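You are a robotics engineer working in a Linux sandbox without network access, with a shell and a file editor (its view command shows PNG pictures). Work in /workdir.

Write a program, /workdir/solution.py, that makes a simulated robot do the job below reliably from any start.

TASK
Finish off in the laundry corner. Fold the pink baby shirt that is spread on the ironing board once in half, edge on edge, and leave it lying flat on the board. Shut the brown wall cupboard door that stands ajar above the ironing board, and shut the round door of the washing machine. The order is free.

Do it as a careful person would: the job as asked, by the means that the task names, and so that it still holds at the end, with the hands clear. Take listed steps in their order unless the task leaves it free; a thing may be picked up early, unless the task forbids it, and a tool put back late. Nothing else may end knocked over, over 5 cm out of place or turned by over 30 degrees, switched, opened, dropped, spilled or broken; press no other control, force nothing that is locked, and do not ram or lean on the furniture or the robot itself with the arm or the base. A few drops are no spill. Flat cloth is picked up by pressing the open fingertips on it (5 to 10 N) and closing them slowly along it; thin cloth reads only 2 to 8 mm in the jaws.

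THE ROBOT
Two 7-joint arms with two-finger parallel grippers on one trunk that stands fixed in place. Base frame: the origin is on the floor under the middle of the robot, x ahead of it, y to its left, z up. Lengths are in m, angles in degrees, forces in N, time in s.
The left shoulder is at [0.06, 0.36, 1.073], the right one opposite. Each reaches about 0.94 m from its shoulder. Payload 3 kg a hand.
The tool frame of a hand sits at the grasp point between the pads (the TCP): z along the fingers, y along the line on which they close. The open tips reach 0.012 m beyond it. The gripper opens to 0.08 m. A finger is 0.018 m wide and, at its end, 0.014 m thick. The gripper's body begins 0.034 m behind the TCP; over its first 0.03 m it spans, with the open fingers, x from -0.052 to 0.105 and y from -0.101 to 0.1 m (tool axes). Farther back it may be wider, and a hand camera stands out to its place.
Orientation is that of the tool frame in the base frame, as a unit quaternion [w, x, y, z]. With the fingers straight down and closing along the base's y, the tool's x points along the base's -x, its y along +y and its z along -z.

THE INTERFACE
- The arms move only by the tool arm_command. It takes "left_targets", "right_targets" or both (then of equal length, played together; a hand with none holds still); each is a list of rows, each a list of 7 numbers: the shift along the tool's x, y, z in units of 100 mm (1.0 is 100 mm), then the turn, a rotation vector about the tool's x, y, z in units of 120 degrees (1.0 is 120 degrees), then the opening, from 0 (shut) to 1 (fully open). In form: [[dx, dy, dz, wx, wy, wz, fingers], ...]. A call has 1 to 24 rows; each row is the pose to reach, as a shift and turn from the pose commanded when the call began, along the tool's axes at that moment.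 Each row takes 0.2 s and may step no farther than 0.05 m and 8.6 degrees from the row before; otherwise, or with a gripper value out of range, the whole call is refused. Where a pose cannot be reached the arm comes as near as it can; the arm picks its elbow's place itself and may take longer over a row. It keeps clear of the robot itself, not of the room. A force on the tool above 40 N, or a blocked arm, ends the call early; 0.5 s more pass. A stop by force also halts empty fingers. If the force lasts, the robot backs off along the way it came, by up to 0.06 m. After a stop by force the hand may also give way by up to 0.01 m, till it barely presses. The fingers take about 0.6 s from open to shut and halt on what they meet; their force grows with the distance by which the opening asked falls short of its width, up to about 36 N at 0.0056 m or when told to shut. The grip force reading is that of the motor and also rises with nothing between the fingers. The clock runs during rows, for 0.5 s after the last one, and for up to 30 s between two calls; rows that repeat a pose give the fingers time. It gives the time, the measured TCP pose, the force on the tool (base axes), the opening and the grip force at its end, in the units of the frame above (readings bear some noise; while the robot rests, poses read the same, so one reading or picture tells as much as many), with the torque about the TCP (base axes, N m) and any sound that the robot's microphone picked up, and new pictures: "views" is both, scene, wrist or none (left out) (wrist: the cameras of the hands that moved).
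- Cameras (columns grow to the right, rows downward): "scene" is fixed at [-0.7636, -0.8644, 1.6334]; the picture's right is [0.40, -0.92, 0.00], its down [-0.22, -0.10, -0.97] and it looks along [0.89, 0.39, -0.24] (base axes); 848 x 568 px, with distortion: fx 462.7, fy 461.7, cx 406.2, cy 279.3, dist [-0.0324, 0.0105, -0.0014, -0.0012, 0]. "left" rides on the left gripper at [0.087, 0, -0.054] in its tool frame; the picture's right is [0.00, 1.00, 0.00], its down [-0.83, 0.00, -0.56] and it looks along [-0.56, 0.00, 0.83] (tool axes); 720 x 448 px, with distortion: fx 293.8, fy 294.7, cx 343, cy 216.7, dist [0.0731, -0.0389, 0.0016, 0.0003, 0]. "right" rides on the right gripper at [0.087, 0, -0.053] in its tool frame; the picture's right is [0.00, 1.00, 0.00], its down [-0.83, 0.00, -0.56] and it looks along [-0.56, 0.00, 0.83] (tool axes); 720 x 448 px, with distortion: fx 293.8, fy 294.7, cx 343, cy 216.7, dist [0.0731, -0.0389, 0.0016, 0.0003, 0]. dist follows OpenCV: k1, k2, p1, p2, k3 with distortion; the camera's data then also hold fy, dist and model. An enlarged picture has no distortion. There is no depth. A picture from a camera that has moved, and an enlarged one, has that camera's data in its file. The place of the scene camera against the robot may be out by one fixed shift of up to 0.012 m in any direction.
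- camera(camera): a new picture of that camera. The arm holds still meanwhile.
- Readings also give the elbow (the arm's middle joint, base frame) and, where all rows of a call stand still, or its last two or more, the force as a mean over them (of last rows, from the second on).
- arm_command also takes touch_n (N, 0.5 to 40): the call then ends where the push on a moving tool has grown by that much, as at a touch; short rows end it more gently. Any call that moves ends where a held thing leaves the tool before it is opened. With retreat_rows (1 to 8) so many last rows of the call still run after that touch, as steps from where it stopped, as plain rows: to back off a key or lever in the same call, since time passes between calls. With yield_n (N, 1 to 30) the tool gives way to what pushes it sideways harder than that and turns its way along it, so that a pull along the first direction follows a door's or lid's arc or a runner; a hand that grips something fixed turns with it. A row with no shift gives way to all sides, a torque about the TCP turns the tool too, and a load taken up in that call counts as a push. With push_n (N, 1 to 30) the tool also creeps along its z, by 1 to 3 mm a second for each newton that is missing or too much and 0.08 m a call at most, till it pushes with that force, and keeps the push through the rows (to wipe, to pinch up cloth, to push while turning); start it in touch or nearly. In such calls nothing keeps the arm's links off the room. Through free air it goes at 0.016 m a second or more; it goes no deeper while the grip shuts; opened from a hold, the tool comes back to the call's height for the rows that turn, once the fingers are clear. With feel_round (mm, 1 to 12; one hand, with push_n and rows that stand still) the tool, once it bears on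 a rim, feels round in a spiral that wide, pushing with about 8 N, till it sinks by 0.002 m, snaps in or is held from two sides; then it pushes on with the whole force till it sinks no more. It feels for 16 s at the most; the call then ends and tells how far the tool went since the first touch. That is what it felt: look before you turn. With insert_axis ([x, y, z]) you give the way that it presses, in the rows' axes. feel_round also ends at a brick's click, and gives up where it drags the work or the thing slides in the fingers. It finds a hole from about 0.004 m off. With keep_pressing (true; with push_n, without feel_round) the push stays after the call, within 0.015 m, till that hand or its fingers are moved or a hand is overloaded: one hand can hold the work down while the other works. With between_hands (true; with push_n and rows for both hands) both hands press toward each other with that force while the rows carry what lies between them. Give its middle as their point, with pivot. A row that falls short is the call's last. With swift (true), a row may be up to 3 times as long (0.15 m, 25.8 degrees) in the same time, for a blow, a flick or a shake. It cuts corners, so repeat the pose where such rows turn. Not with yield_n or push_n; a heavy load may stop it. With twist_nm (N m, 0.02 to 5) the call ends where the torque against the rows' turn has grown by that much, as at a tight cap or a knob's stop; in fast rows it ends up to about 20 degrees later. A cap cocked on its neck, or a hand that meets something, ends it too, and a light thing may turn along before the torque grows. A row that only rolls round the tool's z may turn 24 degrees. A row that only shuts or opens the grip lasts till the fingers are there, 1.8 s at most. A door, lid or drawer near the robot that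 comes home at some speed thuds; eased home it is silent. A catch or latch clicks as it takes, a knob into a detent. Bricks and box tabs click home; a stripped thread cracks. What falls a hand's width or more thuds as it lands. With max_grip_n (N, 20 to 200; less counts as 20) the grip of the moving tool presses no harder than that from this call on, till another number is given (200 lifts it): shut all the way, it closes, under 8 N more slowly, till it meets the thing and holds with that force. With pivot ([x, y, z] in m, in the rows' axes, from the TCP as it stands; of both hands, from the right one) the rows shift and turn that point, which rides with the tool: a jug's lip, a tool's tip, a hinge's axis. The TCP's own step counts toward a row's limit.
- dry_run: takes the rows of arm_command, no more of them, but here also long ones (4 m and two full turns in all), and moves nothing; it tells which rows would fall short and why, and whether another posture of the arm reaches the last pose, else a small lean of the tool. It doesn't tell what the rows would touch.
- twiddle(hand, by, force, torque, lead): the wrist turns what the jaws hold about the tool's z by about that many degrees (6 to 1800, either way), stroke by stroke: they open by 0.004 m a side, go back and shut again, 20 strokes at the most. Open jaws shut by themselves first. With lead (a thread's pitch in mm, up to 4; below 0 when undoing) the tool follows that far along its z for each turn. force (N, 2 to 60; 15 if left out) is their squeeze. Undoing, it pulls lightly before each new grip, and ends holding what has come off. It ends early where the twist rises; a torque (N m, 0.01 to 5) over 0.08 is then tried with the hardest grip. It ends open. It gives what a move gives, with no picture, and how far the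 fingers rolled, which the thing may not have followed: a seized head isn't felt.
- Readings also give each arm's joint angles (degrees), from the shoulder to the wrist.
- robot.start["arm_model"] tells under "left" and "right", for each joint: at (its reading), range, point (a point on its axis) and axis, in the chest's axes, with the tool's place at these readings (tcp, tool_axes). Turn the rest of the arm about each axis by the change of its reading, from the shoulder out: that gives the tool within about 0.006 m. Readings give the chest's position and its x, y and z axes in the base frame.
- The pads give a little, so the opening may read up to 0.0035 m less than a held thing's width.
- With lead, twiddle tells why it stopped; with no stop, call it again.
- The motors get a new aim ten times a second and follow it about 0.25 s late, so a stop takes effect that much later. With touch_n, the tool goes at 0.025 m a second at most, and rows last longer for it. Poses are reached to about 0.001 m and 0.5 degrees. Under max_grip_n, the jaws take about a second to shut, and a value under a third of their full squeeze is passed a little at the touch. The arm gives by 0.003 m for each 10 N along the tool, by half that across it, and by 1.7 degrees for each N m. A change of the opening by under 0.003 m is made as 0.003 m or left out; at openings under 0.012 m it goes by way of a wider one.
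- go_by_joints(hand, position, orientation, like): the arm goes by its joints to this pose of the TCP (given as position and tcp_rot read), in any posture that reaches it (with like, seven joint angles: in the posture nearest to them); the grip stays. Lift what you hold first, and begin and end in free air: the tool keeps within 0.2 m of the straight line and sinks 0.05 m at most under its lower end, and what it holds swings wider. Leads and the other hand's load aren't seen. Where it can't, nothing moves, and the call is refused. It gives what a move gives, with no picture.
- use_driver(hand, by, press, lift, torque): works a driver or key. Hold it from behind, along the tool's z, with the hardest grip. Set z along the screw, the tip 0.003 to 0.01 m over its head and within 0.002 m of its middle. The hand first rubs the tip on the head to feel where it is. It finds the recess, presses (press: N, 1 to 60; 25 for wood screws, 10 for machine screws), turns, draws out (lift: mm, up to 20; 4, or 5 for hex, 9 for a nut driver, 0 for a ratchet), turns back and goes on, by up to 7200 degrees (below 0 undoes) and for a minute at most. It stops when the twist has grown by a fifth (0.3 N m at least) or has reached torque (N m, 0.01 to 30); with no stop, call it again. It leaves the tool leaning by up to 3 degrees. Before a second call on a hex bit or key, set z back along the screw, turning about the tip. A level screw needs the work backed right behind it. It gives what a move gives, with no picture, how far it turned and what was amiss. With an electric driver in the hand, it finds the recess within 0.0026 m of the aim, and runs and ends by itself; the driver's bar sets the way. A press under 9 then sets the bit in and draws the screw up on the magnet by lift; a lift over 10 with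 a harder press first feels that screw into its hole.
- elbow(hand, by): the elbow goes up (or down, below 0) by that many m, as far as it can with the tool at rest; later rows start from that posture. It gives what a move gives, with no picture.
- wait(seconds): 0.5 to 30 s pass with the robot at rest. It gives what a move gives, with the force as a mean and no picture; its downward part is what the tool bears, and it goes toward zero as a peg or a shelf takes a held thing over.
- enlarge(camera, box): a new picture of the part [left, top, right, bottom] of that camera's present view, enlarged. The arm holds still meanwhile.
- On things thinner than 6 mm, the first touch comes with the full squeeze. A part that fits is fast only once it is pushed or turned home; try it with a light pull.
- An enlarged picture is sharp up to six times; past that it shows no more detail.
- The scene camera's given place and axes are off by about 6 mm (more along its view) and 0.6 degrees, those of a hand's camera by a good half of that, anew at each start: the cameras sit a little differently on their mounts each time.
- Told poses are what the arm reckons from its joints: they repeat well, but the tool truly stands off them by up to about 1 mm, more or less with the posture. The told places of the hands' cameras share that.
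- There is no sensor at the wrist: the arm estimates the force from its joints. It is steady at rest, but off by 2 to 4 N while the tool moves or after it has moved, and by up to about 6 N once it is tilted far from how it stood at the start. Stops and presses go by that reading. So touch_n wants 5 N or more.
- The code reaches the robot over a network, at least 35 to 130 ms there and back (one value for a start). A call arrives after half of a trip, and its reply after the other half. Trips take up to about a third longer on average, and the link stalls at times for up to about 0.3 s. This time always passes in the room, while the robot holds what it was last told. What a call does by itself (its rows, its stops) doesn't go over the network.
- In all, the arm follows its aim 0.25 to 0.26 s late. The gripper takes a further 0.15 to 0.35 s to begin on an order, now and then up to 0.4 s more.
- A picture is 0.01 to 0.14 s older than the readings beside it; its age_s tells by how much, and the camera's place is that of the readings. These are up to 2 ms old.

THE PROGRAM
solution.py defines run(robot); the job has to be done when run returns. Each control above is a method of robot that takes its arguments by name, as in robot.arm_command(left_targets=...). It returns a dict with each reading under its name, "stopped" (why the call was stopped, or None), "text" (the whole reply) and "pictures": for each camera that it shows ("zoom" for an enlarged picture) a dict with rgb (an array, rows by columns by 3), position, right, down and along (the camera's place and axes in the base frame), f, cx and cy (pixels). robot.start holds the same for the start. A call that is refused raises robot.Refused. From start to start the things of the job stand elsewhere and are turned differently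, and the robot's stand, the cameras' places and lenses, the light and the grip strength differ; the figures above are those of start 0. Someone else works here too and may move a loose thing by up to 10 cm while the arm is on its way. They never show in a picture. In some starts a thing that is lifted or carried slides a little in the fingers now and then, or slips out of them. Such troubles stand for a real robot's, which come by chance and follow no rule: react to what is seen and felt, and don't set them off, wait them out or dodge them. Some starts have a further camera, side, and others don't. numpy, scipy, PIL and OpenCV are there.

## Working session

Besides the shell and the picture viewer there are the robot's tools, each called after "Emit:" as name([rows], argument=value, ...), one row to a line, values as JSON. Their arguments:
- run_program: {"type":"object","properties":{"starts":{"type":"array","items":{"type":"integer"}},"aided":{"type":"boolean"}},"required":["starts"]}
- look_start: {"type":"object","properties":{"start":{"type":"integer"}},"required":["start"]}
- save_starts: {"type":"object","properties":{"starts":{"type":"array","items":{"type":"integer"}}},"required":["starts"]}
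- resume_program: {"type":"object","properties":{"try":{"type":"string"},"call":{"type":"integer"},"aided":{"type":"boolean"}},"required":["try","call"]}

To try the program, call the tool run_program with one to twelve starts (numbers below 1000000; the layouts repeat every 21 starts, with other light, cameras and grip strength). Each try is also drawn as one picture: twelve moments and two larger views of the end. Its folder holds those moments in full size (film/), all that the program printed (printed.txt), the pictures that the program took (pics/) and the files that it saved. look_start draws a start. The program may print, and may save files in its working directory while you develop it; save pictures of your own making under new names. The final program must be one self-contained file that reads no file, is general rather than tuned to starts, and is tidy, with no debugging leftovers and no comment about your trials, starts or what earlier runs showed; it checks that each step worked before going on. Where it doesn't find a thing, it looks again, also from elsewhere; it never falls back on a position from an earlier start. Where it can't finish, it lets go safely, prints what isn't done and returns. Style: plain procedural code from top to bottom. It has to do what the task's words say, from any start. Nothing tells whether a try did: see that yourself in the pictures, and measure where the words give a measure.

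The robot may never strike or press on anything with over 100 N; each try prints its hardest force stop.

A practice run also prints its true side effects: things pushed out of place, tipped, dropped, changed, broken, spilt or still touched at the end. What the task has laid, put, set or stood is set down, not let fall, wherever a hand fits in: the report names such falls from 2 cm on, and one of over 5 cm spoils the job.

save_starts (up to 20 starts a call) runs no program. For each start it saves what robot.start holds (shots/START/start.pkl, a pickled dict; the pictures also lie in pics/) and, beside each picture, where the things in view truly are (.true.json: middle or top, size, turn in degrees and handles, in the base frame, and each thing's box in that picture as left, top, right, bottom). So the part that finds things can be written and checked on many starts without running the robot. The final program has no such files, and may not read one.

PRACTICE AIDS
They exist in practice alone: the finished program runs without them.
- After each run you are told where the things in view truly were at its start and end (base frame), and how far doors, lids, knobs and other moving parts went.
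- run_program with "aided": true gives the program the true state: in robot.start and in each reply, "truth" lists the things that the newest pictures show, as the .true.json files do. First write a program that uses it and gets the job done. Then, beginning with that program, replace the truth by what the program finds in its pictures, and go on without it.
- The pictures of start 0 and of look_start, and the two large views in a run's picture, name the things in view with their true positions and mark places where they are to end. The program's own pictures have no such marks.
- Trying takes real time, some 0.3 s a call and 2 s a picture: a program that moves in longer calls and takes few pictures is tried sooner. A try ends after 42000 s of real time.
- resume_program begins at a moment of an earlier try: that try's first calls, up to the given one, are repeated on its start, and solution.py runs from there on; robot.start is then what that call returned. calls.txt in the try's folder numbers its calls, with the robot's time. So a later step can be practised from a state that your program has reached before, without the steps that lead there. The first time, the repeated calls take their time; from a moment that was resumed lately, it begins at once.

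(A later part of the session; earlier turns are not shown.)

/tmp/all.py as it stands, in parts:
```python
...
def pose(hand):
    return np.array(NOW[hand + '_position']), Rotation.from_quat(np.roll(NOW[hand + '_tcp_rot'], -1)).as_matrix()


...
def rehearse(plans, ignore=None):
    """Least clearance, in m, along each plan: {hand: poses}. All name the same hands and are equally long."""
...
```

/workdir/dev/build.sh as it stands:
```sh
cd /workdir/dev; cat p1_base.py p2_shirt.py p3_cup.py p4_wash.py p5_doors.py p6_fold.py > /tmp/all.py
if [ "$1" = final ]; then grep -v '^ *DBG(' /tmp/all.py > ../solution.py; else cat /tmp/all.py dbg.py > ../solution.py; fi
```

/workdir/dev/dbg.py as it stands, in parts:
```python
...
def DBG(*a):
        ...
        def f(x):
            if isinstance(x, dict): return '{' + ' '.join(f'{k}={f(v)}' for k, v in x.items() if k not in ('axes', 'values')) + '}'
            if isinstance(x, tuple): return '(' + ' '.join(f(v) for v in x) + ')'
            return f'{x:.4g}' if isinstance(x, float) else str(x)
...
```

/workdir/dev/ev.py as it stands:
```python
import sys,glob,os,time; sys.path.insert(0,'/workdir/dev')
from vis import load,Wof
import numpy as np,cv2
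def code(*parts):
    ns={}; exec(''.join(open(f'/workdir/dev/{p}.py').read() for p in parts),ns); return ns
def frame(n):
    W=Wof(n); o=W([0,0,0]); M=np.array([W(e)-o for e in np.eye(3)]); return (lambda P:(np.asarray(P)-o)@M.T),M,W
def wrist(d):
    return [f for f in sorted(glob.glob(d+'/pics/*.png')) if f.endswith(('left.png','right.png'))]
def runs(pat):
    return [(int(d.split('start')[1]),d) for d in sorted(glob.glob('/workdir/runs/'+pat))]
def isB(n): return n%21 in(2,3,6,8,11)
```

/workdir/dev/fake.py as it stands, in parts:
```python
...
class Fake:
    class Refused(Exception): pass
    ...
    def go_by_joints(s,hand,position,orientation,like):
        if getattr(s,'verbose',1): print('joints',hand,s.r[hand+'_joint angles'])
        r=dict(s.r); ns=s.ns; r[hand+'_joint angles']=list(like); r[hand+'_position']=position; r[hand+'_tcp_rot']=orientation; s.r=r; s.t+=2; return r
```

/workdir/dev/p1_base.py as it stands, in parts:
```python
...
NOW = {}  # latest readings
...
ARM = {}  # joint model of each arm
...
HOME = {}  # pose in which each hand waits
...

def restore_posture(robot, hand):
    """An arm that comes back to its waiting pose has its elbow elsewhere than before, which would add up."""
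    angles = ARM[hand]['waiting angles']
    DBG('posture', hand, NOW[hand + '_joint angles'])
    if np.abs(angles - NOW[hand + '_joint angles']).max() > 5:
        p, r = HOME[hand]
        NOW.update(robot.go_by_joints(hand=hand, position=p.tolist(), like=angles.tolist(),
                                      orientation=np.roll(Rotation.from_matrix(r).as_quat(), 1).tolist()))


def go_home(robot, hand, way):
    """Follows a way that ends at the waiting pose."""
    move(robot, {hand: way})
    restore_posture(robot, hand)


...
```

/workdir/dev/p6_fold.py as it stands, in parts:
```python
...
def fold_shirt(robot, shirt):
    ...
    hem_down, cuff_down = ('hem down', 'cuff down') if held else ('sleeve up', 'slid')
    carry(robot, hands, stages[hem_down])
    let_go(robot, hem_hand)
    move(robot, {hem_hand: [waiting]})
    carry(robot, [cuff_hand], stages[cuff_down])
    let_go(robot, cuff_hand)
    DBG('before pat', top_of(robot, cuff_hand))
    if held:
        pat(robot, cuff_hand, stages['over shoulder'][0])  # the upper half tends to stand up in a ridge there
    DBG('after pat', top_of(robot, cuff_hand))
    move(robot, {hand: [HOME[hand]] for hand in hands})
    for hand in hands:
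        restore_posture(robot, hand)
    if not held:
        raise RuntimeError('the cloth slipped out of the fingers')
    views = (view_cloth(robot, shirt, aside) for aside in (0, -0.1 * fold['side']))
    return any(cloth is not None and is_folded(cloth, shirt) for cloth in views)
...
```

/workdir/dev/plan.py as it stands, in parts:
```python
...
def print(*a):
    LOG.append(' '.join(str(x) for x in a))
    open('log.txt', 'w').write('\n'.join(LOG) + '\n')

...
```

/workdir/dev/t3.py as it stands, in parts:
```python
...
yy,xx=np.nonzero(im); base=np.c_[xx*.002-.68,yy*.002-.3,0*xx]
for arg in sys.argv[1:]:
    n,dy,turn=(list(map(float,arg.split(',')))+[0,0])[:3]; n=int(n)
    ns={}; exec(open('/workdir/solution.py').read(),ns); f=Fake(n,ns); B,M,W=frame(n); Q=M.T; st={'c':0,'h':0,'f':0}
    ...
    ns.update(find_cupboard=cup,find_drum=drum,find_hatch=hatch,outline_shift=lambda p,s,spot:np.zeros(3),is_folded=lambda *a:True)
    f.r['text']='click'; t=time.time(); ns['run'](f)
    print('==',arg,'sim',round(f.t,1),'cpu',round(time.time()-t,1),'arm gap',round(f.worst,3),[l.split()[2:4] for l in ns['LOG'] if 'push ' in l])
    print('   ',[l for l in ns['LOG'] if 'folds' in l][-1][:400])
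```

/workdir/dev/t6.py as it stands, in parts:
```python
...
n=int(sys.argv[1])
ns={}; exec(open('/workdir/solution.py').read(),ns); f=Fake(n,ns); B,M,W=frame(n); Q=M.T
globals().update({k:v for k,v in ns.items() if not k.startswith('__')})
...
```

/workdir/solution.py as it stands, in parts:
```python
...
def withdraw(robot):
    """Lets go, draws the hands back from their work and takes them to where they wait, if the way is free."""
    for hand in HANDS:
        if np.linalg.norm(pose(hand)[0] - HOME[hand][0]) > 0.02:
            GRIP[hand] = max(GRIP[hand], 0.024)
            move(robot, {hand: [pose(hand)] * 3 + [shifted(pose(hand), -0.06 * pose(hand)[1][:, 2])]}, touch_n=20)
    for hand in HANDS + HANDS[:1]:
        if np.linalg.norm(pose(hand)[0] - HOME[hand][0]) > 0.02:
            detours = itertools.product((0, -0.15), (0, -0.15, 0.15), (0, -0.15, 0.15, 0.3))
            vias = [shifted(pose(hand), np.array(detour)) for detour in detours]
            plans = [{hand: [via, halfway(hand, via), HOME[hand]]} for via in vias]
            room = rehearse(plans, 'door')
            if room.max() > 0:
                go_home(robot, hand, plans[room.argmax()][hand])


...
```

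Emit:
run_program(starts=[158,176,174,179,149,153,160,162,167,173], aided=true)

```text
start 158: the program ran to its end; ended at 208 s after 74 calls; force stops 1, the hardest at 40 N; side effects: none; picture: runs/018_start158/film.png
truly, at the start (base frame, m): mending cupboard left door middle [0.571, 0.29, 1.774], turned to 25.0 degrees (shut 0.0, open 100.0); washing machine door middle [0.289, 1.065, 0.442], turned to 30.0 degrees (shut 0.0, open 130.0); pink baby shirt middle [0.692, 0.2, 0.88], its own corners [[0.52, 0.33, 0.882], [0.52, 0.07, 0.881], [0.751, -0.083, 0.882], [0.751, 0.483, 0.882]], 100% lying open; ironing board top top [0.68, 0.132, 0.879], turned -90.0 degrees
truly, at the end (base frame, m): washing machine door middle [0.409, 1.038, 0.442], turned to 0.0 degrees (shut 0.0, open 130.0); pink baby shirt middle [0.69, 0.304, 0.883], its own corners [[0.519, 0.326, 0.88], [0.526, 0.324, 0.898], [0.748, 0.478, 0.89], [0.752, 0.481, 0.882]], 53% lying open; ironing board top top [0.68, 0.132, 0.879], turned -90.0 degrees
truly, parts that move: mending cupboard left door turns from 0 (shut) to 100 (open) degrees: 25 at the start, 0 to 25 on the way, 0 at the end; washing machine door turns from 0 (shut) to 130 (open) degrees: 30 at the start, -0 to 30 on the way, 0 at the end; mending cupboard right door turns from 0 (shut) to 100 (open) degrees: 0 at the start, 0 to 0 on the way, 0 at the end; washing machine power button slides from 0 (shut) to 2 (open) mm: -0 at the start, -0 to -0 on the way, -0 at the end; washing machine program dial turns from 0 (shut) to 315 (open) degrees: 0 at the start, 0 to 0 on the way, 0 at the end; washing machine soap drawer slides from 0 (shut) to 200 (open) mm: 0 at the start, 0 to 0 on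 the way, 0 at the end; washing machine drum turns from 0 (shut) to 120 (open) degrees: 0 at the start, 0 to 0 on the way, 0 at the end

start 176: the program ran to its end; ended at 205 s after 71 calls; force stops 0; side effects: none; picture: runs/018_start176/film.png
truly, at the start (base frame, m): mending cupboard left door middle [0.571, 0.29, 1.774], turned to 25.0 degrees (shut 0.0, open 100.0); washing machine door middle [0.289, 1.065, 0.442], turned to 30.0 degrees (shut 0.0, open 130.0); pink baby shirt middle [0.692, 0.2, 0.88], its own corners [[0.52, 0.33, 0.882], [0.52, 0.07, 0.881], [0.751, -0.083, 0.882], [0.751, 0.483, 0.882]], 100% lying open; ironing board top top [0.68, 0.132, 0.879], turned -90.0 degrees
truly, at the end (base frame, m): mending cupboard left door middle [0.655, 0.275, 1.774], turned to 0.0 degrees (shut 0.0, open 100.0); washing machine door middle [0.409, 1.038, 0.442], turned to 0.0 degrees (shut 0.0, open 130.0); pink baby shirt middle [0.691, 0.31, 0.882], its own corners [[0.519, 0.328, 0.88], [0.521, 0.339, 0.887], [0.749, 0.493, 0.885], [0.753, 0.479, 0.881]], 55% lying open; ironing board top top [0.68, 0.132, 0.879], turned -90.0 degrees
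truly, parts that move: mending cupboard left door turns from 0 (shut) to 100 (open) degrees: 25 at the start, 0 to 25 on the way, 0 at the end; washing machine door turns from 0 (shut) to 130 (open) degrees: 30 at the start, 0 to 30 on the way, 0 at the end; mending cupboard right door turns from 0 (shut) to 100 (open) degrees: 0 at the start, 0 to 0 on the way, 0 at the end; washing machine power button slides from 0 (shut) to 2 (open) mm: -0 at the start, -0 to -0 on the way, -0 at the end; washing machine program dial turns from 0 (shut) to 315 (open) degrees: 0 at the start, 0 to 0 on the way, 0 at the end; washing machine drum turns from 0 (shut) to 120 (open) degrees: 0 at the start, 0 to 0 on the way, 0 at the end; washing machine soap drawer slides from 0 (shut) to 200 (open) mm: 0 at the start, 0 to 0 on the way, 0 at the end

start 174: the program ran to its end; ended at 197 s after 70 calls; force stops 0; side effects: none; picture: runs/018_start174/film.png
truly, at the start (base frame, m): mending cupboard left door middle [0.571, 0.29, 1.774], turned to 25.0 degrees (shut 0.0, open 100.0); washing machine door middle [0.289, 1.065, 0.442], turned to 30.0 degrees (shut 0.0, open 130.0); pink baby shirt middle [0.692, 0.2, 0.88], its own corners [[0.52, 0.33, 0.882], [0.52, 0.07, 0.881], [0.751, -0.083, 0.882], [0.751, 0.483, 0.882]], 100% lying open; ironing board top top [0.68, 0.132, 0.879], turned -90.0 degrees; red clothes peg middle [0.758, 0.448, 1.525], turned -90.0 degrees
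truly, at the end (base frame, m): mending cupboard left door middle [0.655, 0.275, 1.774], turned to 0.0 degrees (shut 0.0, open 100.0); washing machine door middle [0.409, 1.038, 0.442], turned to 0.0 degrees (shut 0.0, open 130.0); pink baby shirt middle [0.689, 0.306, 0.882], its own corners [[0.52, 0.328, 0.88], [0.517, 0.324, 0.89], [0.74, 0.482, 0.891], [0.752, 0.48, 0.882]], 55% lying open; ironing board top top [0.68, 0.132, 0.879], turned -90.0 degrees
truly, parts that move: mending cupboard left door turns from 0 (shut) to 100 (open) degrees: 25 at the start, 0 to 25 on the way, 0 at the end; washing machine door turns from 0 (shut) to 130 (open) degrees: 30 at the start, 0 to 30 on the way, 0 at the end; mending cupboard right door turns from 0 (shut) to 100 (open) degrees: 0 at the start, 0 to 0 on the way, 0 at the end; washing machine program dial turns from 0 (shut) to 315 (open) degrees: 0 at the start, 0 to 0 on the way, 0 at the end; washing machine power button slides from 0 (shut) to 2 (open) mm: -0 at the start, -0 to -0 on the way, -0 at the end; washing machine drum turns from 0 (shut) to 120 (open) degrees: 0 at the start, 0 to 0 on the way, 0 at the end; washing machine soap drawer slides from 0 (shut) to 200 (open) mm: 0 at the start, 0 to 0 on the way, 0 at the end

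start 179: the program ran to its end; ended at 201 s after 73 calls; force stops 1, the hardest at 40 N; side effects: none; picture: runs/018_start179/film.png
truly, at the start (base frame, m): mending cupboard left door middle [0.571, 0.29, 1.774], turned to 25.0 degrees (shut 0.0, open 100.0); washing machine door middle [0.289, 1.065, 0.442], turned to 30.0 degrees (shut 0.0, open 130.0); pink baby shirt middle [0.692, 0.2, 0.88], its own corners [[0.52, 0.33, 0.882], [0.52, 0.07, 0.881], [0.751, -0.083, 0.882], [0.751, 0.483, 0.882]], 100% lying open; ironing board top top [0.68, 0.132, 0.879], turned -90.0 degrees
truly, at the end (base frame, m): mending cupboard left door middle [0.655, 0.275, 1.774], turned to 0.0 degrees (shut 0.0, open 100.0); washing machine door middle [0.409, 1.038, 0.442], turned to 0.0 degrees (shut 0.0, open 130.0); pink baby shirt middle [0.692, 0.313, 0.882], its own corners [[0.519, 0.329, 0.88], [0.524, 0.346, 0.889], [0.749, 0.494, 0.884], [0.752, 0.481, 0.881]], 56% lying open; ironing board top top [0.68, 0.132, 0.879], turned -90.0 degrees
truly, parts that move: mending cupboard left door turns from 0 (shut) to 100 (open) degrees: 25 at the start, 0 to 25 on the way, 0 at the end; washing machine door turns from 0 (shut) to 130 (open) degrees: 30 at the start, -0 to 30 on the way, 0 at the end; mending cupboard right door turns from 0 (shut) to 100 (open) degrees: 0 at the start, 0 to 0 on the way, 0 at the end; washing machine program dial turns from 0 (shut) to 315 (open) degrees: 0 at the start, 0 to 0 on the way, 0 at the end; washing machine power button slides from 0 (shut) to 2 (open) mm: -0 at the start, -0 to -0 on the way, -0 at the end; washing machine drum turns from 0 (shut) to 120 (open) degrees: 0 at the start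, 0 to 0 on the way, 0 at the end; washing machine soap drawer slides from 0 (shut) to 200 (open) mm: 0 at the start, 0 to 0 on the way, 0 at the end

start 149: the program ran to its end; ended at 211 s after 70 calls; force stops 0; side effects: none; picture: runs/018_start149/film.png
truly, at the start (base frame, m): mending cupboard left door middle [0.571, 0.29, 1.774], turned to 25.0 degrees (shut 0.0, open 100.0); washing machine door middle [0.289, 1.065, 0.442], turned to 30.0 degrees (shut 0.0, open 130.0); pink baby shirt middle [0.692, 0.2, 0.88], its own corners [[0.52, 0.33, 0.882], [0.52, 0.07, 0.881], [0.751, -0.083, 0.882], [0.751, 0.483, 0.882]], 100% lying open; ironing board top top [0.68, 0.132, 0.879], turned -90.0 degrees
truly, at the end (base frame, m): mending cupboard left door middle [0.655, 0.275, 1.774], turned to 0.0 degrees (shut 0.0, open 100.0); washing machine door middle [0.409, 1.038, 0.442], turned to 0.0 degrees (shut 0.0, open 130.0); pink baby shirt middle [0.691, 0.308, 0.882], its own corners [[0.52, 0.329, 0.88], [0.519, 0.334, 0.888], [0.749, 0.488, 0.888], [0.753, 0.479, 0.881]], 55% lying open; ironing board top top [0.68, 0.132, 0.879], turned -90.0 degrees
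truly, parts that move: mending cupboard left door turns from 0 (shut) to 100 (open) degrees: 25 at the start, 0 to 25 on the way, 0 at the end; washing machine door turns from 0 (shut) to 130 (open) degrees: 30 at the start, 0 to 30 on the way, 0 at the end; mending cupboard right door turns from 0 (shut) to 100 (open) degrees: 0 at the start, 0 to 0 on the way, 0 at the end; washing machine program dial turns from 0 (shut) to 315 (open) degrees: 0 at the start, 0 to 0 on the way, 0 at the end; washing machine power button slides from 0 (shut) to 2 (open) mm: -0 at the start, -0 to -0 on the way, -0 at the end; washing machine soap drawer slides from 0 (shut) to 200 (open) mm: 0 at the start, 0 to 0 on the way, 0 at the end; washing machine drum turns from 0 (shut) to 120 (open) degrees: 0 at the start, 0 to 0 on the way, 0 at the end

start 153: the program ran to its end; ended at 206 s after 71 calls; force stops 0; side effects: none; picture: runs/018_start153/film.png
truly, at the start (base frame, m): mending cupboard left door middle [0.571, 0.29, 1.774], turned to 25.0 degrees (shut 0.0, open 100.0); washing machine door middle [0.289, 1.065, 0.442], turned to 30.0 degrees (shut 0.0, open 130.0); pink baby shirt middle [0.692, 0.2, 0.88], its own corners [[0.52, 0.33, 0.882], [0.52, 0.07, 0.881], [0.751, -0.083, 0.882], [0.751, 0.483, 0.882]], 100% lying open; ironing board top top [0.68, 0.132, 0.879], turned -90.0 degrees
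truly, at the end (base frame, m): mending cupboard left door middle [0.655, 0.275, 1.774], turned to 0.0 degrees (shut 0.0, open 100.0); washing machine door middle [0.409, 1.038, 0.442], turned to 0.0 degrees (shut 0.0, open 130.0); pink baby shirt middle [0.69, 0.306, 0.882], its own corners [[0.52, 0.33, 0.88], [0.52, 0.329, 0.892], [0.748, 0.482, 0.89], [0.752, 0.48, 0.882]], 54% lying open; ironing board top top [0.68, 0.132, 0.879], turned -90.0 degrees
truly, parts that move: mending cupboard left door turns from 0 (shut) to 100 (open) degrees: 25 at the start, 0 to 25 on the way, 0 at the end; washing machine door turns from 0 (shut) to 130 (open) degrees: 30 at the start, 0 to 30 on the way, 0 at the end; mending cupboard right door turns from 0 (shut) to 100 (open) degrees: 0 at the start, 0 to 0 on the way, 0 at the end; washing machine program dial turns from 0 (shut) to 315 (open) degrees: 0 at the start, 0 to 0 on the way, 0 at the end; washing machine power button slides from 0 (shut) to 2 (open) mm: -0 at the start, -0 to -0 on the way, -0 at the end; washing machine soap drawer slides from 0 (shut) to 200 (open) mm: 0 at the start, 0 to 0 on the way, 0 at the end; washing machine drum turns from 0 (shut) to 120 (open) degrees: 0 at the start, 0 to 0 on the way, 0 at the end

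start 160: the program ran to its end; ended at 171 s after 71 calls; force stops 1, the hardest at 40 N; side effects: none; picture: runs/018_start160/film.png
truly, at the start (base frame, m): mending cupboard left door middle [0.397, -0.411, 1.774], turned to 25.0 degrees (shut 0.0, open 100.0); washing machine door middle [0.745, 0.337, 0.442], turned to 30.0 degrees (shut 0.0, open 130.0); pink baby shirt middle [0.418, -0.56, 0.88], its own corners [[0.389, -0.347, 0.882], [0.205, -0.53, 0.881], [0.26, -0.801, 0.882], [0.66, -0.402, 0.882]], 100% lying open; ironing board top top [0.362, -0.599, 0.879], turned -135.0 degrees; green clothes peg middle [0.522, -0.55, 1.525], turned -134.0 degrees; yellow clothes peg middle [0.556, -0.514, 1.525], turned -134.0 degrees; green clothes peg middle [0.54, -0.534, 1.525], turned -139.0 degrees; yellow clothes peg middle [0.572, -0.5, 1.525], turned -137.0 degrees; blue clothes peg middle [0.591, -0.485, 1.525], turned -133.0 degrees; blue clothes peg middle [0.604, -0.464, 1.525], turned -137.0 degrees; red clothes peg middle [0.624, -0.451, 1.525], turned -132.0 degrees; red clothes peg middle [0.641, -0.431, 1.525], turned -135.0 degrees; green clothes peg middle [0.586, -0.586, 1.525], turned -133.0 degrees; green clothes peg middle [0.569, -0.603, 1.525], turned -135.0 degrees; yellow clothes peg middle [0.609, -0.567, 1.525], turned -131.0 degrees; yellow clothes peg middle [0.625, -0.548, 1.525], turned -133.0 degrees
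truly, at the end (base frame, m): mending cupboard left door middle [0.446, -0.48, 1.774], turned to 0.0 degrees (shut 0.0, open 100.0); washing machine door middle [0.811, 0.232, 0.442], turned to 0.0 degrees (shut 0.0, open 130.0); pink baby shirt middle [0.439, -0.538, 0.882], its own corners [[0.308, -0.431, 0.895], [0.299, -0.435, 0.884], [0.354, -0.709, 0.882], [0.36, -0.699, 0.89]], 55% lying open; ironing board top top [0.362, -0.599, 0.879], turned -135.0 degrees; washing machine program dial middle [0.811, 0.243, 0.776], turned to 0.0 degrees (shut 0.0, open 315.0)
truly, parts that move: mending cupboard left door turns from 0 (shut) to 100 (open) degrees: 25 at the start, 0 to 25 on the way, 0 at the end; washing machine door turns from 0 (shut) to 130 (open) degrees: 30 at the start, 0 to 30 on the way, 0 at the end; washing machine program dial turns from 0 (shut) to 315 (open) degrees: 0 at the start, 0 to 0 on the way, 0 at the end; washing machine power button slides from 0 (shut) to 2 (open) mm: -0 at the start, -0 to -0 on the way, -0 at the end; washing machine drum turns from 0 (shut) to 120 (open) degrees: 0 at the start, 0 to 0 on the way, 0 at the end; washing machine soap drawer slides from 0 (shut) to 200 (open) mm: 0 at the start, 0 to 0 on the way, 0 at the end

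start 162: the program ran to its end; ended at 172 s after 69 calls; force stops 1, the hardest at 40 N; side effects: none; picture: runs/018_start162/film.png
truly, at the start (base frame, m): mending cupboard left door middle [0.397, -0.411, 1.774], turned to 25.0 degrees (shut 0.0, open 100.0); washing machine door middle [0.745, 0.337, 0.442], turned to 30.0 degrees (shut 0.0, open 130.0); pink baby shirt middle [0.418, -0.56, 0.88], its own corners [[0.389, -0.347, 0.882], [0.205, -0.53, 0.881], [0.26, -0.801, 0.882], [0.66, -0.402, 0.882]], 100% lying open; ironing board top top [0.362, -0.599, 0.879], turned -135.0 degrees; green clothes peg middle [0.522, -0.55, 1.525], turned -134.0 degrees; yellow clothes peg middle [0.556, -0.514, 1.525], turned -134.0 degrees; green clothes peg middle [0.54, -0.534, 1.525], turned -139.0 degrees; yellow clothes peg middle [0.572, -0.5, 1.525], turned -137.0 degrees; blue clothes peg middle [0.591, -0.485, 1.525], turned -133.0 degrees; blue clothes peg middle [0.604, -0.464, 1.525], turned -137.0 degrees; red clothes peg middle [0.624, -0.451, 1.525], turned -132.0 degrees; red clothes peg middle [0.641, -0.431, 1.525], turned -135.0 degrees; green clothes peg middle [0.586, -0.586, 1.525], turned -133.0 degrees; green clothes peg middle [0.569, -0.603, 1.525], turned -135.0 degrees; yellow clothes peg middle [0.609, -0.567, 1.525], turned -131.0 degrees; yellow clothes peg middle [0.625, -0.548, 1.525], turned -133.0 degrees
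truly, at the end (base frame, m): mending cupboard left door middle [0.446, -0.48, 1.774], turned to 0.0 degrees (shut 0.0, open 100.0); washing machine door middle [0.811, 0.232, 0.442], turned to 0.0 degrees (shut 0.0, open 130.0); pink baby shirt middle [0.433, -0.538, 0.882], its own corners [[0.297, -0.441, 0.888], [0.299, -0.423, 0.88], [0.345, -0.7, 0.882], [0.353, -0.703, 0.891]], 56% lying open; ironing board top top [0.362, -0.599, 0.879], turned -135.0 degrees; washing machine program dial middle [0.811, 0.243, 0.776], turned to 0.0 degrees (shut 0.0, open 315.0)
truly, parts that move: mending cupboard left door turns from 0 (shut) to 100 (open) degrees: 25 at the start, 0 to 25 on the way, 0 at the end; washing machine door turns from 0 (shut) to 130 (open) degrees: 30 at the start, 0 to 30 on the way, 0 at the end; washing machine program dial turns from 0 (shut) to 315 (open) degrees: 0 at the start, 0 to 0 on the way, 0 at the end; washing machine power button slides from 0 (shut) to 2 (open) mm: -0 at the start, -0 to -0 on the way, -0 at the end; washing machine drum turns from 0 (shut) to 120 (open) degrees: 0 at the start, 0 to 0 on the way, 0 at the end; washing machine soap drawer slides from 0 (shut) to 200 (open) mm: 0 at the start, 0 to 0 on the way, 0 at the end

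start 167: the program ran to its end; ended at 175 s after 69 calls; force stops 0; side effects: none; picture: runs/018_start167/film.png
truly, at the start (base frame, m): mending cupboard left door middle [0.397, -0.411, 1.774], turned to 25.0 degrees (shut 0.0, open 100.0); washing machine door middle [0.745, 0.337, 0.442], turned to 30.0 degrees (shut 0.0, open 130.0); pink baby shirt middle [0.418, -0.56, 0.88], its own corners [[0.389, -0.347, 0.882], [0.205, -0.53, 0.881], [0.26, -0.801, 0.882], [0.66, -0.402, 0.882]], 100% lying open; ironing board top top [0.362, -0.599, 0.879], turned -135.0 degrees; green clothes peg middle [0.522, -0.55, 1.525], turned -134.0 degrees; yellow clothes peg middle [0.556, -0.514, 1.525], turned -134.0 degrees; green clothes peg middle [0.54, -0.534, 1.525], turned -139.0 degrees; yellow clothes peg middle [0.572, -0.5, 1.525], turned -137.0 degrees; blue clothes peg middle [0.591, -0.485, 1.525], turned -133.0 degrees; green clothes peg middle [0.586, -0.586, 1.525], turned -133.0 degrees; green clothes peg middle [0.569, -0.603, 1.525], turned -135.0 degrees; yellow clothes peg middle [0.609, -0.567, 1.525], turned -131.0 degrees; yellow clothes peg middle [0.625, -0.548, 1.525], turned -133.0 degrees; blue clothes peg middle [0.64, -0.537, 1.525], turned -133.0 degrees; blue clothes peg middle [0.662, -0.517, 1.525], turned -135.0 degrees; red clothes peg middle [0.677, -0.504, 1.525], turned -132.0 degrees
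truly, at the end (base frame, m): mending cupboard left door middle [0.446, -0.48, 1.774], turned to 0.0 degrees (shut 0.0, open 100.0); washing machine door middle [0.811, 0.232, 0.442], turned to 0.0 degrees (shut 0.0, open 130.0); pink baby shirt middle [0.43, -0.541, 0.882], its own corners [[0.288, -0.448, 0.888], [0.299, -0.427, 0.88], [0.351, -0.7, 0.881], [0.344, -0.713, 0.887]], 57% lying open; ironing board top top [0.362, -0.599, 0.879], turned -135.0 degrees; washing machine program dial middle [0.811, 0.243, 0.776], turned to 0.0 degrees (shut 0.0, open 315.0)
truly, parts that move: mending cupboard left door turns from 0 (shut) to 100 (open) degrees: 25 at the start, 0 to 25 on the way, 0 at the end; washing machine door turns from 0 (shut) to 130 (open) degrees: 30 at the start, 0 to 30 on the way, 0 at the end; washing machine program dial turns from 0 (shut) to 315 (open) degrees: 0 at the start, 0 to 0 on the way, 0 at the end; washing machine power button slides from 0 (shut) to 2 (open) mm: -0 at the start, -0 to -0 on the way, -0 at the end; washing machine drum turns from 0 (shut) to 120 (open) degrees: 0 at the start, 0 to 0 on the way, 0 at the end; washing machine soap drawer slides from 0 (shut) to 200 (open) mm: 0 at the start, 0 to 0 on the way, 0 at the end

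start 173: the program ran to its end; ended at 176 s after 71 calls; force stops 1, the hardest at 40 N; side effects: none; picture: runs/018_start173/film.png
truly, at the start (base frame, m): mending cupboard left door middle [0.397, -0.411, 1.774], turned to 25.0 degrees (shut 0.0, open 100.0); washing machine door middle [0.745, 0.337, 0.442], turned to 30.0 degrees (shut 0.0, open 130.0); pink baby shirt middle [0.418, -0.56, 0.88], its own corners [[0.389, -0.347, 0.882], [0.205, -0.53, 0.881], [0.26, -0.801, 0.882], [0.66, -0.402, 0.882]], 100% lying open; ironing board top top [0.362, -0.599, 0.879], turned -135.0 degrees; green clothes peg middle [0.522, -0.55, 1.525], turned -134.0 degrees; yellow clothes peg middle [0.556, -0.514, 1.525], turned -134.0 degrees; green clothes peg middle [0.54, -0.534, 1.525], turned -139.0 degrees; yellow clothes peg middle [0.572, -0.5, 1.525], turned -137.0 degrees; blue clothes peg middle [0.591, -0.485, 1.525], turned -133.0 degrees; blue clothes peg middle [0.604, -0.464, 1.525], turned -137.0 degrees; green clothes peg middle [0.586, -0.586, 1.525], turned -133.0 degrees; green clothes peg middle [0.569, -0.603, 1.525], turned -135.0 degrees; yellow clothes peg middle [0.609, -0.567, 1.525], turned -131.0 degrees; yellow clothes peg middle [0.625, -0.548, 1.525], turned -133.0 degrees; blue clothes peg middle [0.64, -0.537, 1.525], turned -133.0 degrees; blue clothes peg middle [0.662, -0.517, 1.525], turned -135.0 degrees
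truly, at the end (base frame, m): mending cupboard left door middle [0.446, -0.48, 1.774], turned to 0.0 degrees (shut 0.0, open 100.0); washing machine door middle [0.811, 0.232, 0.442], turned to -0.0 degrees (shut 0.0, open 130.0); pink baby shirt middle [0.433, -0.539, 0.882], its own corners [[0.294, -0.441, 0.888], [0.299, -0.427, 0.88], [0.351, -0.7, 0.881], [0.35, -0.708, 0.89]], 57% lying open; ironing board top top [0.362, -0.599, 0.879], turned -135.0 degrees; washing machine program dial middle [0.811, 0.243, 0.776], turned to 0.0 degrees (shut 0.0, open 315.0)
truly, parts that move: mending cupboard left door turns from 0 (shut) to 100 (open) degrees: 25 at the start, 0 to 25 on the way, 0 at the end; washing machine door turns from 0 (shut) to 130 (open) degrees: 30 at the start, -0 to 30 on the way, -0 at the end; washing machine program dial turns from 0 (shut) to 315 (open) degrees: 0 at the start, 0 to 0 on the way, 0 at the end; washing machine power button slides from 0 (shut) to 2 (open) mm: -0 at the start, -0 to -0 on the way, -0 at the end; washing machine drum turns from 0 (shut) to 120 (open) degrees: 0 at the start, 0 to 0 on the way, 0 at the end; washing machine soap drawer slides from 0 (shut) to 200 (open) mm: 0 at the start, 0 to 0 on the way, 0 at the end
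```

```bash
cd /workdir; cp solution.py dev/solution_018.py; cat runs/018_start*/printed.txt | head -5; for d in runs/018_start*; do echo $d $(grep -E 'push (left|right)' $d/log.txt | awk '{print $4}') $(grep -E '(before|after) pat' $d/log.txt | awk '{print $2,$4,$5}') $(grep '] pat' $d/log.txt | cut -d' ' -f3-) $(grep result $d/log.txt | cut -d' ' -f3); done
```

```text
runs/018_start149 0.034 0.0341 before [(0.897, 0.54, after [(0.895, 0.55, [0.795 0.251 0.895] [0.795 0.25 0.943] 0.5084
runs/018_start153 0.034 0.03018 before [(0.899, 0.54, after [(0.894, 0.54, [0.795 0.247 0.896] [0.795 0.247 0.943] 0.4814
runs/018_start158 0.034 0.03076 before [(0.899, 0.53, after [(0.898, 0.53, [0.795 0.247 0.897] [0.794 0.246 0.943] 0.4896
runs/018_start160 0.034 0.05756 before [(0.901, 0.55, after [(0.896, 0.55, [ 0.558 -0.566 0.895] [ 0.558 -0.566 0.943] 0.505
runs/018_start162 0.034 0.06677 before [(0.9, 0.55, after [(0.9, 0.56, [ 0.555 -0.569 0.895] [ 0.554 -0.569 0.943] 0.4927
runs/018_start167 0.034 0.06647 before [(0.896, 0.57, after [(0.895, 0.57, [ 0.548 -0.571 0.895] [ 0.547 -0.57 0.943] 0.5127
runs/018_start173 0.034 0.05945 before [(0.898, 0.56, after [(0.894, 0.57, [ 0.55 -0.569 0.895] [ 0.551 -0.57 0.943] 0.517
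runs/018_start174 0.034 0.03093 before [(0.898, 0.55, after [(0.898, 0.55, [0.79 0.25 0.895] [0.789 0.25 0.943] 0.4891
runs/018_start176 0.034 0.02918 before [(0.895, 0.55, after [(0.897, 0.55, [0.794 0.252 0.895] [0.794 0.252 0.943] 0.5058
runs/018_start179 0.034 0.02871 before [(0.894, 0.56, after [(0.894, 0.56, [0.798 0.253 0.895] [0.798 0.253 0.943] 0.511
```

```bash
cd /workdir/dev; python3 - <<'EOF'
s=open('p1_base.py').read()
old=s[s.index('def restore_posture('):s.index('def go_home(')]
new='''def restore_posture(robot, hand):
    """Gives an arm at its waiting pose its first posture again, so that its joints don't creep toward their ends."""
    angles = ARM[hand]['waiting angles']
    DBG('posture', hand, NOW[hand + '_joint angles'])
    if np.abs(angles - NOW[hand + '_joint angles']).max() > 5:
        p, r = HOME[hand]
        try:
            NOW.update(robot.go_by_joints(hand=hand, position=p.tolist(), like=angles.tolist(),
                                          orientation=np.roll(Rotation.from_matrix(r).as_quat(), 1).tolist()))
        except robot.Refused as trouble:
            print('The arm keeps its posture:', trouble)


'''
s=s.replace(old,new); open('p1_base.py','w').write(s)
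s=open('p6_fold.py').read()
s=s.replace("# the upper half tends to stand up in a ridge there","# no hand has drawn the cloth flat beside the neck")
open('p6_fold.py','w').write(s)
t=open('t3.py').read()
t=t.replace("for arg in sys.argv[1:]:\n    n,dy,turn=(list(map(float,arg.split(',')))+[0,0])[:3]; n=int(n)","for arg in sys.argv[1:]:\n    n,fault=arg.split(','); n=int(n); dy=turn=0")
t=t.replace("    f.r['text']='click';","""    f.verbose=0; cnt={'n':0}
    if fault.startswith('slip'):
        real=ns['carry']
        def carry(robot,hands,places):
            cnt['n']+=1; return real(robot,hands,places) and cnt['n']!=int(fault[4:])
        ns['carry']=carry
    if fault.startswith('moved'):
        def osh(p,s,spot):
            cnt['n']+=1; return None if cnt['n']==int(fault[5:]) else np.zeros(3)
        ns['outline_shift']=osh
    if fault=='nohold': ns['holds']=lambda h:False
    if fault=='refuse':
        def no(**k): raise f.Refused('no')
        f.go_by_joints=no
    if fault.startswith('stop'):
        real_cmd=f.arm_command
        def cmd(**k):
            cnt['n']+=1; r=real_cmd(**k)
            return dict(r,stopped='force') if cnt['n']==int(fault[4:]) else r
        f.arm_command=cmd
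    f.r['text']='click';""")
t=t.replace("    print('   ',[l for l in ns['LOG'] if 'folds' in l][-1][:400])","    print('    home',[round(float(np.linalg.norm(ns['pose'](h)[0]-ns['HOME'][h][0])),3) for h in ('left','right')],'pats',sum('] pat' in l for l in ns['LOG']))")
open('t7.py','w').write(t)
EOF
sh build.sh; cd /tmp/w; (python3 /workdir/dev/t7.py 2,slip1 2,slip2 2,moved1 2,moved2 2,nohold 2,refuse 2,stop6 2,stop22 2,stop41 > a.txt 2>&1 &  python3 /workdir/dev/t7.py 0,slip1 0,slip2 0,slip3 0,moved1 0,moved2 0,nohold 0,refuse 0,stop7 0,stop19 0,stop40 > b.txt 2>&1; wait); cat a.txt b.txt | uniq | cut -c1-170
```

```text
Trouble: the cuff slipped out of the fingers
== 2,slip1 sim 209.3 cpu 17.5 arm gap 0.072 [['left', '0.034'], ['left', '0.0311']]
    home [0.0, 0.0] pats 1
Trouble: the cloth slipped out of the fingers
== 2,slip2 sim 221.2 cpu 17.5 arm gap 0.07 [['left', '0.034'], ['left', '0.0311']]
    home [0.0, 0.0] pats 1
Trouble: the shirt is no longer where it was seen
Trouble: the arms find no way to fold the shirt
SHORT left 146.2 3 [0.00712102]
SHORT left 146.2 4 [0.01605209]
== 2,moved1 sim 203.3 cpu 21.5 arm gap 0.045 [['left', '0.034'], ['left', '0.0311']]
    home [0.0, 0.0] pats 1
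Trouble: the shirt is no longer where it was seen
== 2,moved2 sim 212.2 cpu 17.7 arm gap 0.069 [['left', '0.034'], ['left', '0.0311']]
    home [0.0, 0.0] pats 1
Trouble: the fingers get no hold of the cloth
Not done: folding the shirt
== 2,nohold sim 269.9 cpu 17.0 arm gap 0.076 [['left', '0.034'], ['left', '0.0311']]
    home [0.0, 0.0] pats 0
The arm keeps its posture: no
== 2,refuse sim 164.0 cpu 16.2 arm gap 0.058 [['left', '0.034'], ['left', '0.01812']]
    home [0.0, 0.0] pats 1
== 2,stop6 sim 176.3 cpu 16.4 arm gap 0.071 [['left', '0.034'], ['left', '0.0311']]
    home [0.0, 0.0] pats 1
Trouble: a move was stopped: force
== 2,stop22 sim 163.7 cpu 17.5 arm gap 0.071 [['left', '0.034'], ['left', '0.0311']]
    home [0.0, 0.0] pats 1
== 2,stop41 sim 175.8 cpu 16.4 arm gap 0.071 [['left', '0.034'], ['left', '0.0311']]
    home [0.0, 0.0] pats 1
Trouble: the cloth slipped out of the fingers
== 0,slip1 sim 198.5 cpu 14.8 arm gap 0.031 [['right', '0.034'], ['left', '0.0585']]
    home [0.0, 0.0] pats 1
Trouble: the cloth slipped out of the fingers
== 0,slip2 sim 199.2 cpu 14.9 arm gap 0.031 [['right', '0.034'], ['left', '0.0585']]
    home [0.0, 0.0] pats 1
Trouble: the cloth slipped out of the fingers
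== 0,slip3 sim 202.7 cpu 15.6 arm gap 0.031 [['right', '0.034'], ['left', '0.0585']]
    home [0.0, 0.0] pats 1
Trouble: the shirt is no longer where it was seen
== 0,moved1 sim 173.0 cpu 13.9 arm gap 0.011 [['right', '0.034'], ['left', '0.0585']]
    home [0.0, 0.0] pats 1
Trouble: the shirt is no longer where it was seen
== 0,moved2 sim 183.6 cpu 15.1 arm gap 0.013 [['right', '0.034'], ['left', '0.0585']]
    home [0.0, 0.0] pats 1
Trouble: the fingers get no hold of the cloth
Not done: folding the shirt
== 0,nohold sim 238.8 cpu 15.0 arm gap 0.136 [['right', '0.034'], ['left', '0.0585']]
    home [0.0, 0.0] pats 0
The arm keeps its posture: no
== 0,refuse sim 146.3 cpu 11.8 arm gap 0.01 [['right', '0.034'], ['left', '0.0585']]
    home [0.0, 0.0] pats 1
== 0,stop7 sim 154.3 cpu 12.7 arm gap 0.033 [['right', '0.034'], ['left', '0.0585']]
    home [0.0, 0.0] pats 1
Trouble: a move was stopped: force
== 0,stop19 sim 132.4 cpu 12.6 arm gap 0.033 [['right', '0.034'], ['left', '0.0585']]
    home [0.0, 0.0] pats 1
== 0,stop40 sim 154.3 cpu 12.9 arm gap 0.033 [['right', '0.034'], ['left', '0.0585']]
    home [0.0, 0.0] pats 1
```

```bash
cd /tmp/w; python3 /workdir/dev/t7.py 2,moved1 >/dev/null; sed -n '/shirt/,$p' log.txt | cut -c1-150 | head -16; python3 /workdir/dev/t7.py 0,moved1 >/dev/null; sed -n '/shirt/,$p' log.txt | cut -c1-150 | head -10
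```

```text
[125] shirt ([0.521 0.2   0.882] 0.0006913 26850)
[125] folds [(-1, 'left', 0, 0, 0.043)] best 0 0 0.04312
[136] posture right [10.3, -8.4, -9.7, 118.3, -1.5, 69.9, 1.2]
[136] shirt None
[136] shirt None
[145] posture right [-1.9, -8.2, 1.8, 118.4, 0.3, 69.9, -0.2]
[145] shirt ([0.521 0.2   0.882] 0.0006913 26850)
[145] folds [(-1, 'left', 0, 0, -0.019), (-1, 'left', 20, 0, -0.012)] best 0 20 -0.01202
[150] posture left [7.6, -30.2, -6.6, 138.6, -3.5, 71.4, 3.1]
[155] posture left [6.9, -30.2, -5.9, 138.6, -3.1, 71.4, 2.8]
[155] shirt ([0.521 0.2   0.882] 0.0006913 26850)
[155] folds [(-1, 'left', 0, 0, -0.005)] best 0 0 -0.00523
[165] pinch left [ 0.724 -0.056  0.894] 0.003 0
[168] carried [0.003]
[176] pinch right [0.541 0.092 0.894] 0.003 0
[178] carried [0.003, 0.003]
[102] shirt ([ 0.299 -0.439  0.882] 0.0007508 26850)
[102] folds [(1, 'right', 0, 0.1, 0.003), (1, 'right', 0, 0.14, 0.032), (1, 'right', 0, 0.17, 0.032), (1, 'right', 0, 0.21, -0.004)] best 0.14 0 0.032
[113] posture left [0.4, -8.3, -0.3, 118.4, -0.1, 70.0, 0.0]
[116] posture right [6.0, -52.6, -4.4, 152.8, -3.6, 79.9, 3.8]
[122] posture right [5.5, -52.6, -4.1, 152.8, -3.3, 79.9, 3.5]
[122] shirt ([ 0.299 -0.439  0.882] 0.0007508 26850)
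[122] folds [(1, 'right', 0, 0.06, -0.014), (1, 'right', 0, 0.1, 0.011), (1, 'right', 0, 0.14, 0.027), (1, 'right', 0, 0.17, 0.027), (1, 'right', 0, 0
[132] pinch right [ 0.626 -0.403  0.894] 0.003 0
[140] pinch left [ 0.389 -0.378  0.894] 0.003 0.1
[142] carried [0.003, 0.003]
```

```bash
cd /tmp/w; sed 's/^            if room.max() > 0:/            print(hand, pose(hand)[0], NOW[hand+"_joint angles"], np.round(room,3)[:6], rehearse([{hand:[pose(hand)]}]), rehearse([{hand:[HOME[hand]]}]))\n&/' /workdir/solution.py > /tmp/w/s2.py; sed "s#/workdir/solution.py#/tmp/w/s2.py#" /workdir/dev/t7.py > /tmp/w/t7b.py; python3 t7b.py 2,moved1 2,moved2 0,moved1 0,moved2 2>&1 | cut -c1-220
```

```text
Trouble: the shirt is no longer where it was seen
left [ 0.72415349 -0.07299953  1.019     ] [30.3, 63.2, 9.8, 26.9, -8.8, 90.0, 34.5] [-0.021 -0.009 -0.044 -0.109 -0.081 -0.07 ] [-0.02106093] [-0.00799758]
right [ 0.36495611 -0.06921888  1.08637847] [15.8, -36.5, 32.4, 153.1, 1.4, 41.0, 45.1] [ 0.045  0.047  0.046  0.05   0.023 -0.077] [0.04472625] [0.08629268]
left [ 0.72415349 -0.07299953  1.019     ] [30.3, 63.2, 9.8, 26.9, -8.8, 90.0, 34.5] [-0.021 -0.009 -0.044 -0.109 -0.081 -0.07 ] [-0.02106093] [-0.00799758]
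Trouble: the arms find no way to fold the shirt
SHORT left 146.2 3 [0.00712102]
SHORT left 146.2 4 [0.01605209]
left [ 0.72415349 -0.07299953  1.079     ] [30.8, 53.7, 6.2, 35.9, -5.0, 89.6, 34.2] [-0.021  0.035 -0.066 -0.14  -0.095 -0.074] [-0.0160688] [0.13629579]
== 2,moved1 sim 203.3 cpu 23.1 arm gap 0.045 [['left', '0.034'], ['left', '0.0311']]
    home [0.0, 0.0] pats 1
Trouble: the shirt is no longer where it was seen
left [ 0.72422766 -0.05599969  0.959     ] [26.3, 54.4, 11.1, 52.0, -9.3, 74.3, 35.1] [ 0.074 -0.011 -0.021 -0.073 -0.066 -0.065] [0.07436546] [0.12760907]
right [ 0.36495611 -0.06921888  1.08637847] [9.0, -39.5, 39.2, 152.9, 9.4, 41.4, 39.2] [ 0.084  0.048  0.093  0.093  0.023 -0.075] [0.08423326] [0.08696396]
== 2,moved2 sim 212.2 cpu 18.3 arm gap 0.069 [['left', '0.034'], ['left', '0.0311']]
    home [0.0, 0.0] pats 1
Trouble: the shirt is no longer where it was seen
left [ 0.38060324 -0.13847823  1.08637847] [22.4, -3.7, 35.2, 128.3, -6.4, 30.5, 17.7] [0.163 0.108 0.103 0.088 0.046 0.082] [0.16259761] [0.14880475]
right [ 0.63817731 -0.39070477  1.019     ] [-7.6, 8.3, 4.7, 116.0, -0.8, 55.8, 42.7] [ 0.085  0.049  0.048 -0.079  0.08   0.049] [0.10710708] [0.08486418]
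== 0,moved1 sim 173.0 cpu 14.4 arm gap 0.011 [['right', '0.034'], ['left', '0.0585']]
    home [0.0, 0.0] pats 1
Trouble: the shirt is no longer where it was seen
left [ 0.38060324 -0.13847823  1.08637847] [17.9, -3.9, 39.6, 128.3, -5.7, 30.5, 17.2] [0.159 0.108 0.095 0.082 0.036 0.082] [0.15922681] [0.14917511]
right [ 0.62612507 -0.40269407  0.959     ] [-8.4, 11.2, 4.2, 121.7, -1.1, 47.1, 41.6] [ 0.085 -0.011  0.084 -0.019  0.085 -0.011] [0.1138893] [0.08487232]
== 0,moved2 sim 183.6 cpu 15.1 arm gap 0.013 [['right', '0.034'], ['left', '0.0585']]
    home [0.0, 0.0] pats 1
```

```bash
cd /workdir/dev; python3 - <<'EOF'
s=open('p6_fold.py').read()
s=s.replace("""            if room.max() > 0:
""","""            if room.max() > min(0, *rehearse([{hand: [pose(hand)]}], 'door')):  # free, or freer than it is now
""")
open('p6_fold.py','w').write(s)
EOF
sh build.sh; cd /tmp/w; (python3 /workdir/dev/t7.py 2,moved1 2,moved2 2,stop44 2,stop45 2,stop12 2,stop24 2,stop27 > a.txt 2>&1 &  python3 /workdir/dev/t7.py 0,moved1 0,stop5 0,stop9 0,stop17 0,stop21 0,stop33 0,stop43 > b.txt 2>&1; wait); cat a.txt b.txt | uniq | cut -c1-170
```

```text
Trouble: the shirt is no longer where it was seen
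== 2,moved1 sim 198.1 cpu 17.9 arm gap 0.014 [['left', '0.034'], ['left', '0.0311']]
    home [0.0, 0.0] pats 1
Trouble: the shirt is no longer where it was seen
== 2,moved2 sim 212.2 cpu 17.9 arm gap 0.069 [['left', '0.034'], ['left', '0.0311']]
    home [0.0, 0.0] pats 1
Trouble: a move was stopped: force
== 2,stop44 sim 212.2 cpu 17.9 arm gap 0.069 [['left', '0.034'], ['left', '0.0311']]
    home [0.0, 0.0] pats 1
Trouble: a move was stopped: force
== 2,stop45 sim 212.9 cpu 17.6 arm gap 0.072 [['left', '0.034'], ['left', '0.0311']]
    home [0.0, 0.0] pats 1
Trouble: a move was stopped: force
Not done: shutting the cupboard door
== 2,stop12 sim 207.8 cpu 21.3 arm gap 0.071 [['left', '0.034'], ['left', '0.0311']]
    home [0.0, 0.0] pats 1
== 2,stop24 sim 186.8 cpu 15.6 arm gap 0.071 [['left', '0.034'], ['left', '0.0311']]
    home [0.0, 0.0] pats 1
== 2,stop27 sim 174.9 cpu 16.2 arm gap 0.071 [['left', '0.034'], ['left', '0.0311']]
    home [0.0, 0.0] pats 1
Trouble: the shirt is no longer where it was seen
== 0,moved1 sim 173.0 cpu 14.8 arm gap 0.011 [['right', '0.034'], ['left', '0.0585']]
    home [0.0, 0.0] pats 1
Trouble: a move was stopped: force
Not done: shutting the cupboard door
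== 0,stop5 sim 176.6 cpu 17.7 arm gap 0.033 [['right', '0.034'], ['left', '0.0585']]
    home [0.0, 0.0] pats 1
== 0,stop9 sim 153.4 cpu 11.8 arm gap 0.033 [['right', '0.034'], ['left', '0.0585']]
    home [0.0, 0.0] pats 1
Trouble: a move was stopped: force
== 0,stop17 sim 165.7 cpu 13.8 arm gap 0.033 [['right', '0.034'], ['left', '0.0585']]
    home [0.0, 0.0] pats 1
== 0,stop21 sim 154.3 cpu 12.3 arm gap 0.033 [['right', '0.034'], ['left', '0.0585']]
    home [0.0, 0.0] pats 1
Trouble: a move was stopped: force
== 0,stop33 sim 171.3 cpu 14.8 arm gap 0.013 [['right', '0.034'], ['left', '0.0585']]
    home [0.0, 0.0] pats 1
Trouble: a move was stopped: force
== 0,stop43 sim 190.7 cpu 15.2 arm gap 0.009 [['right', '0.034'], ['left', '0.0585']]
    home [0.0, 0.0] pats 1
```

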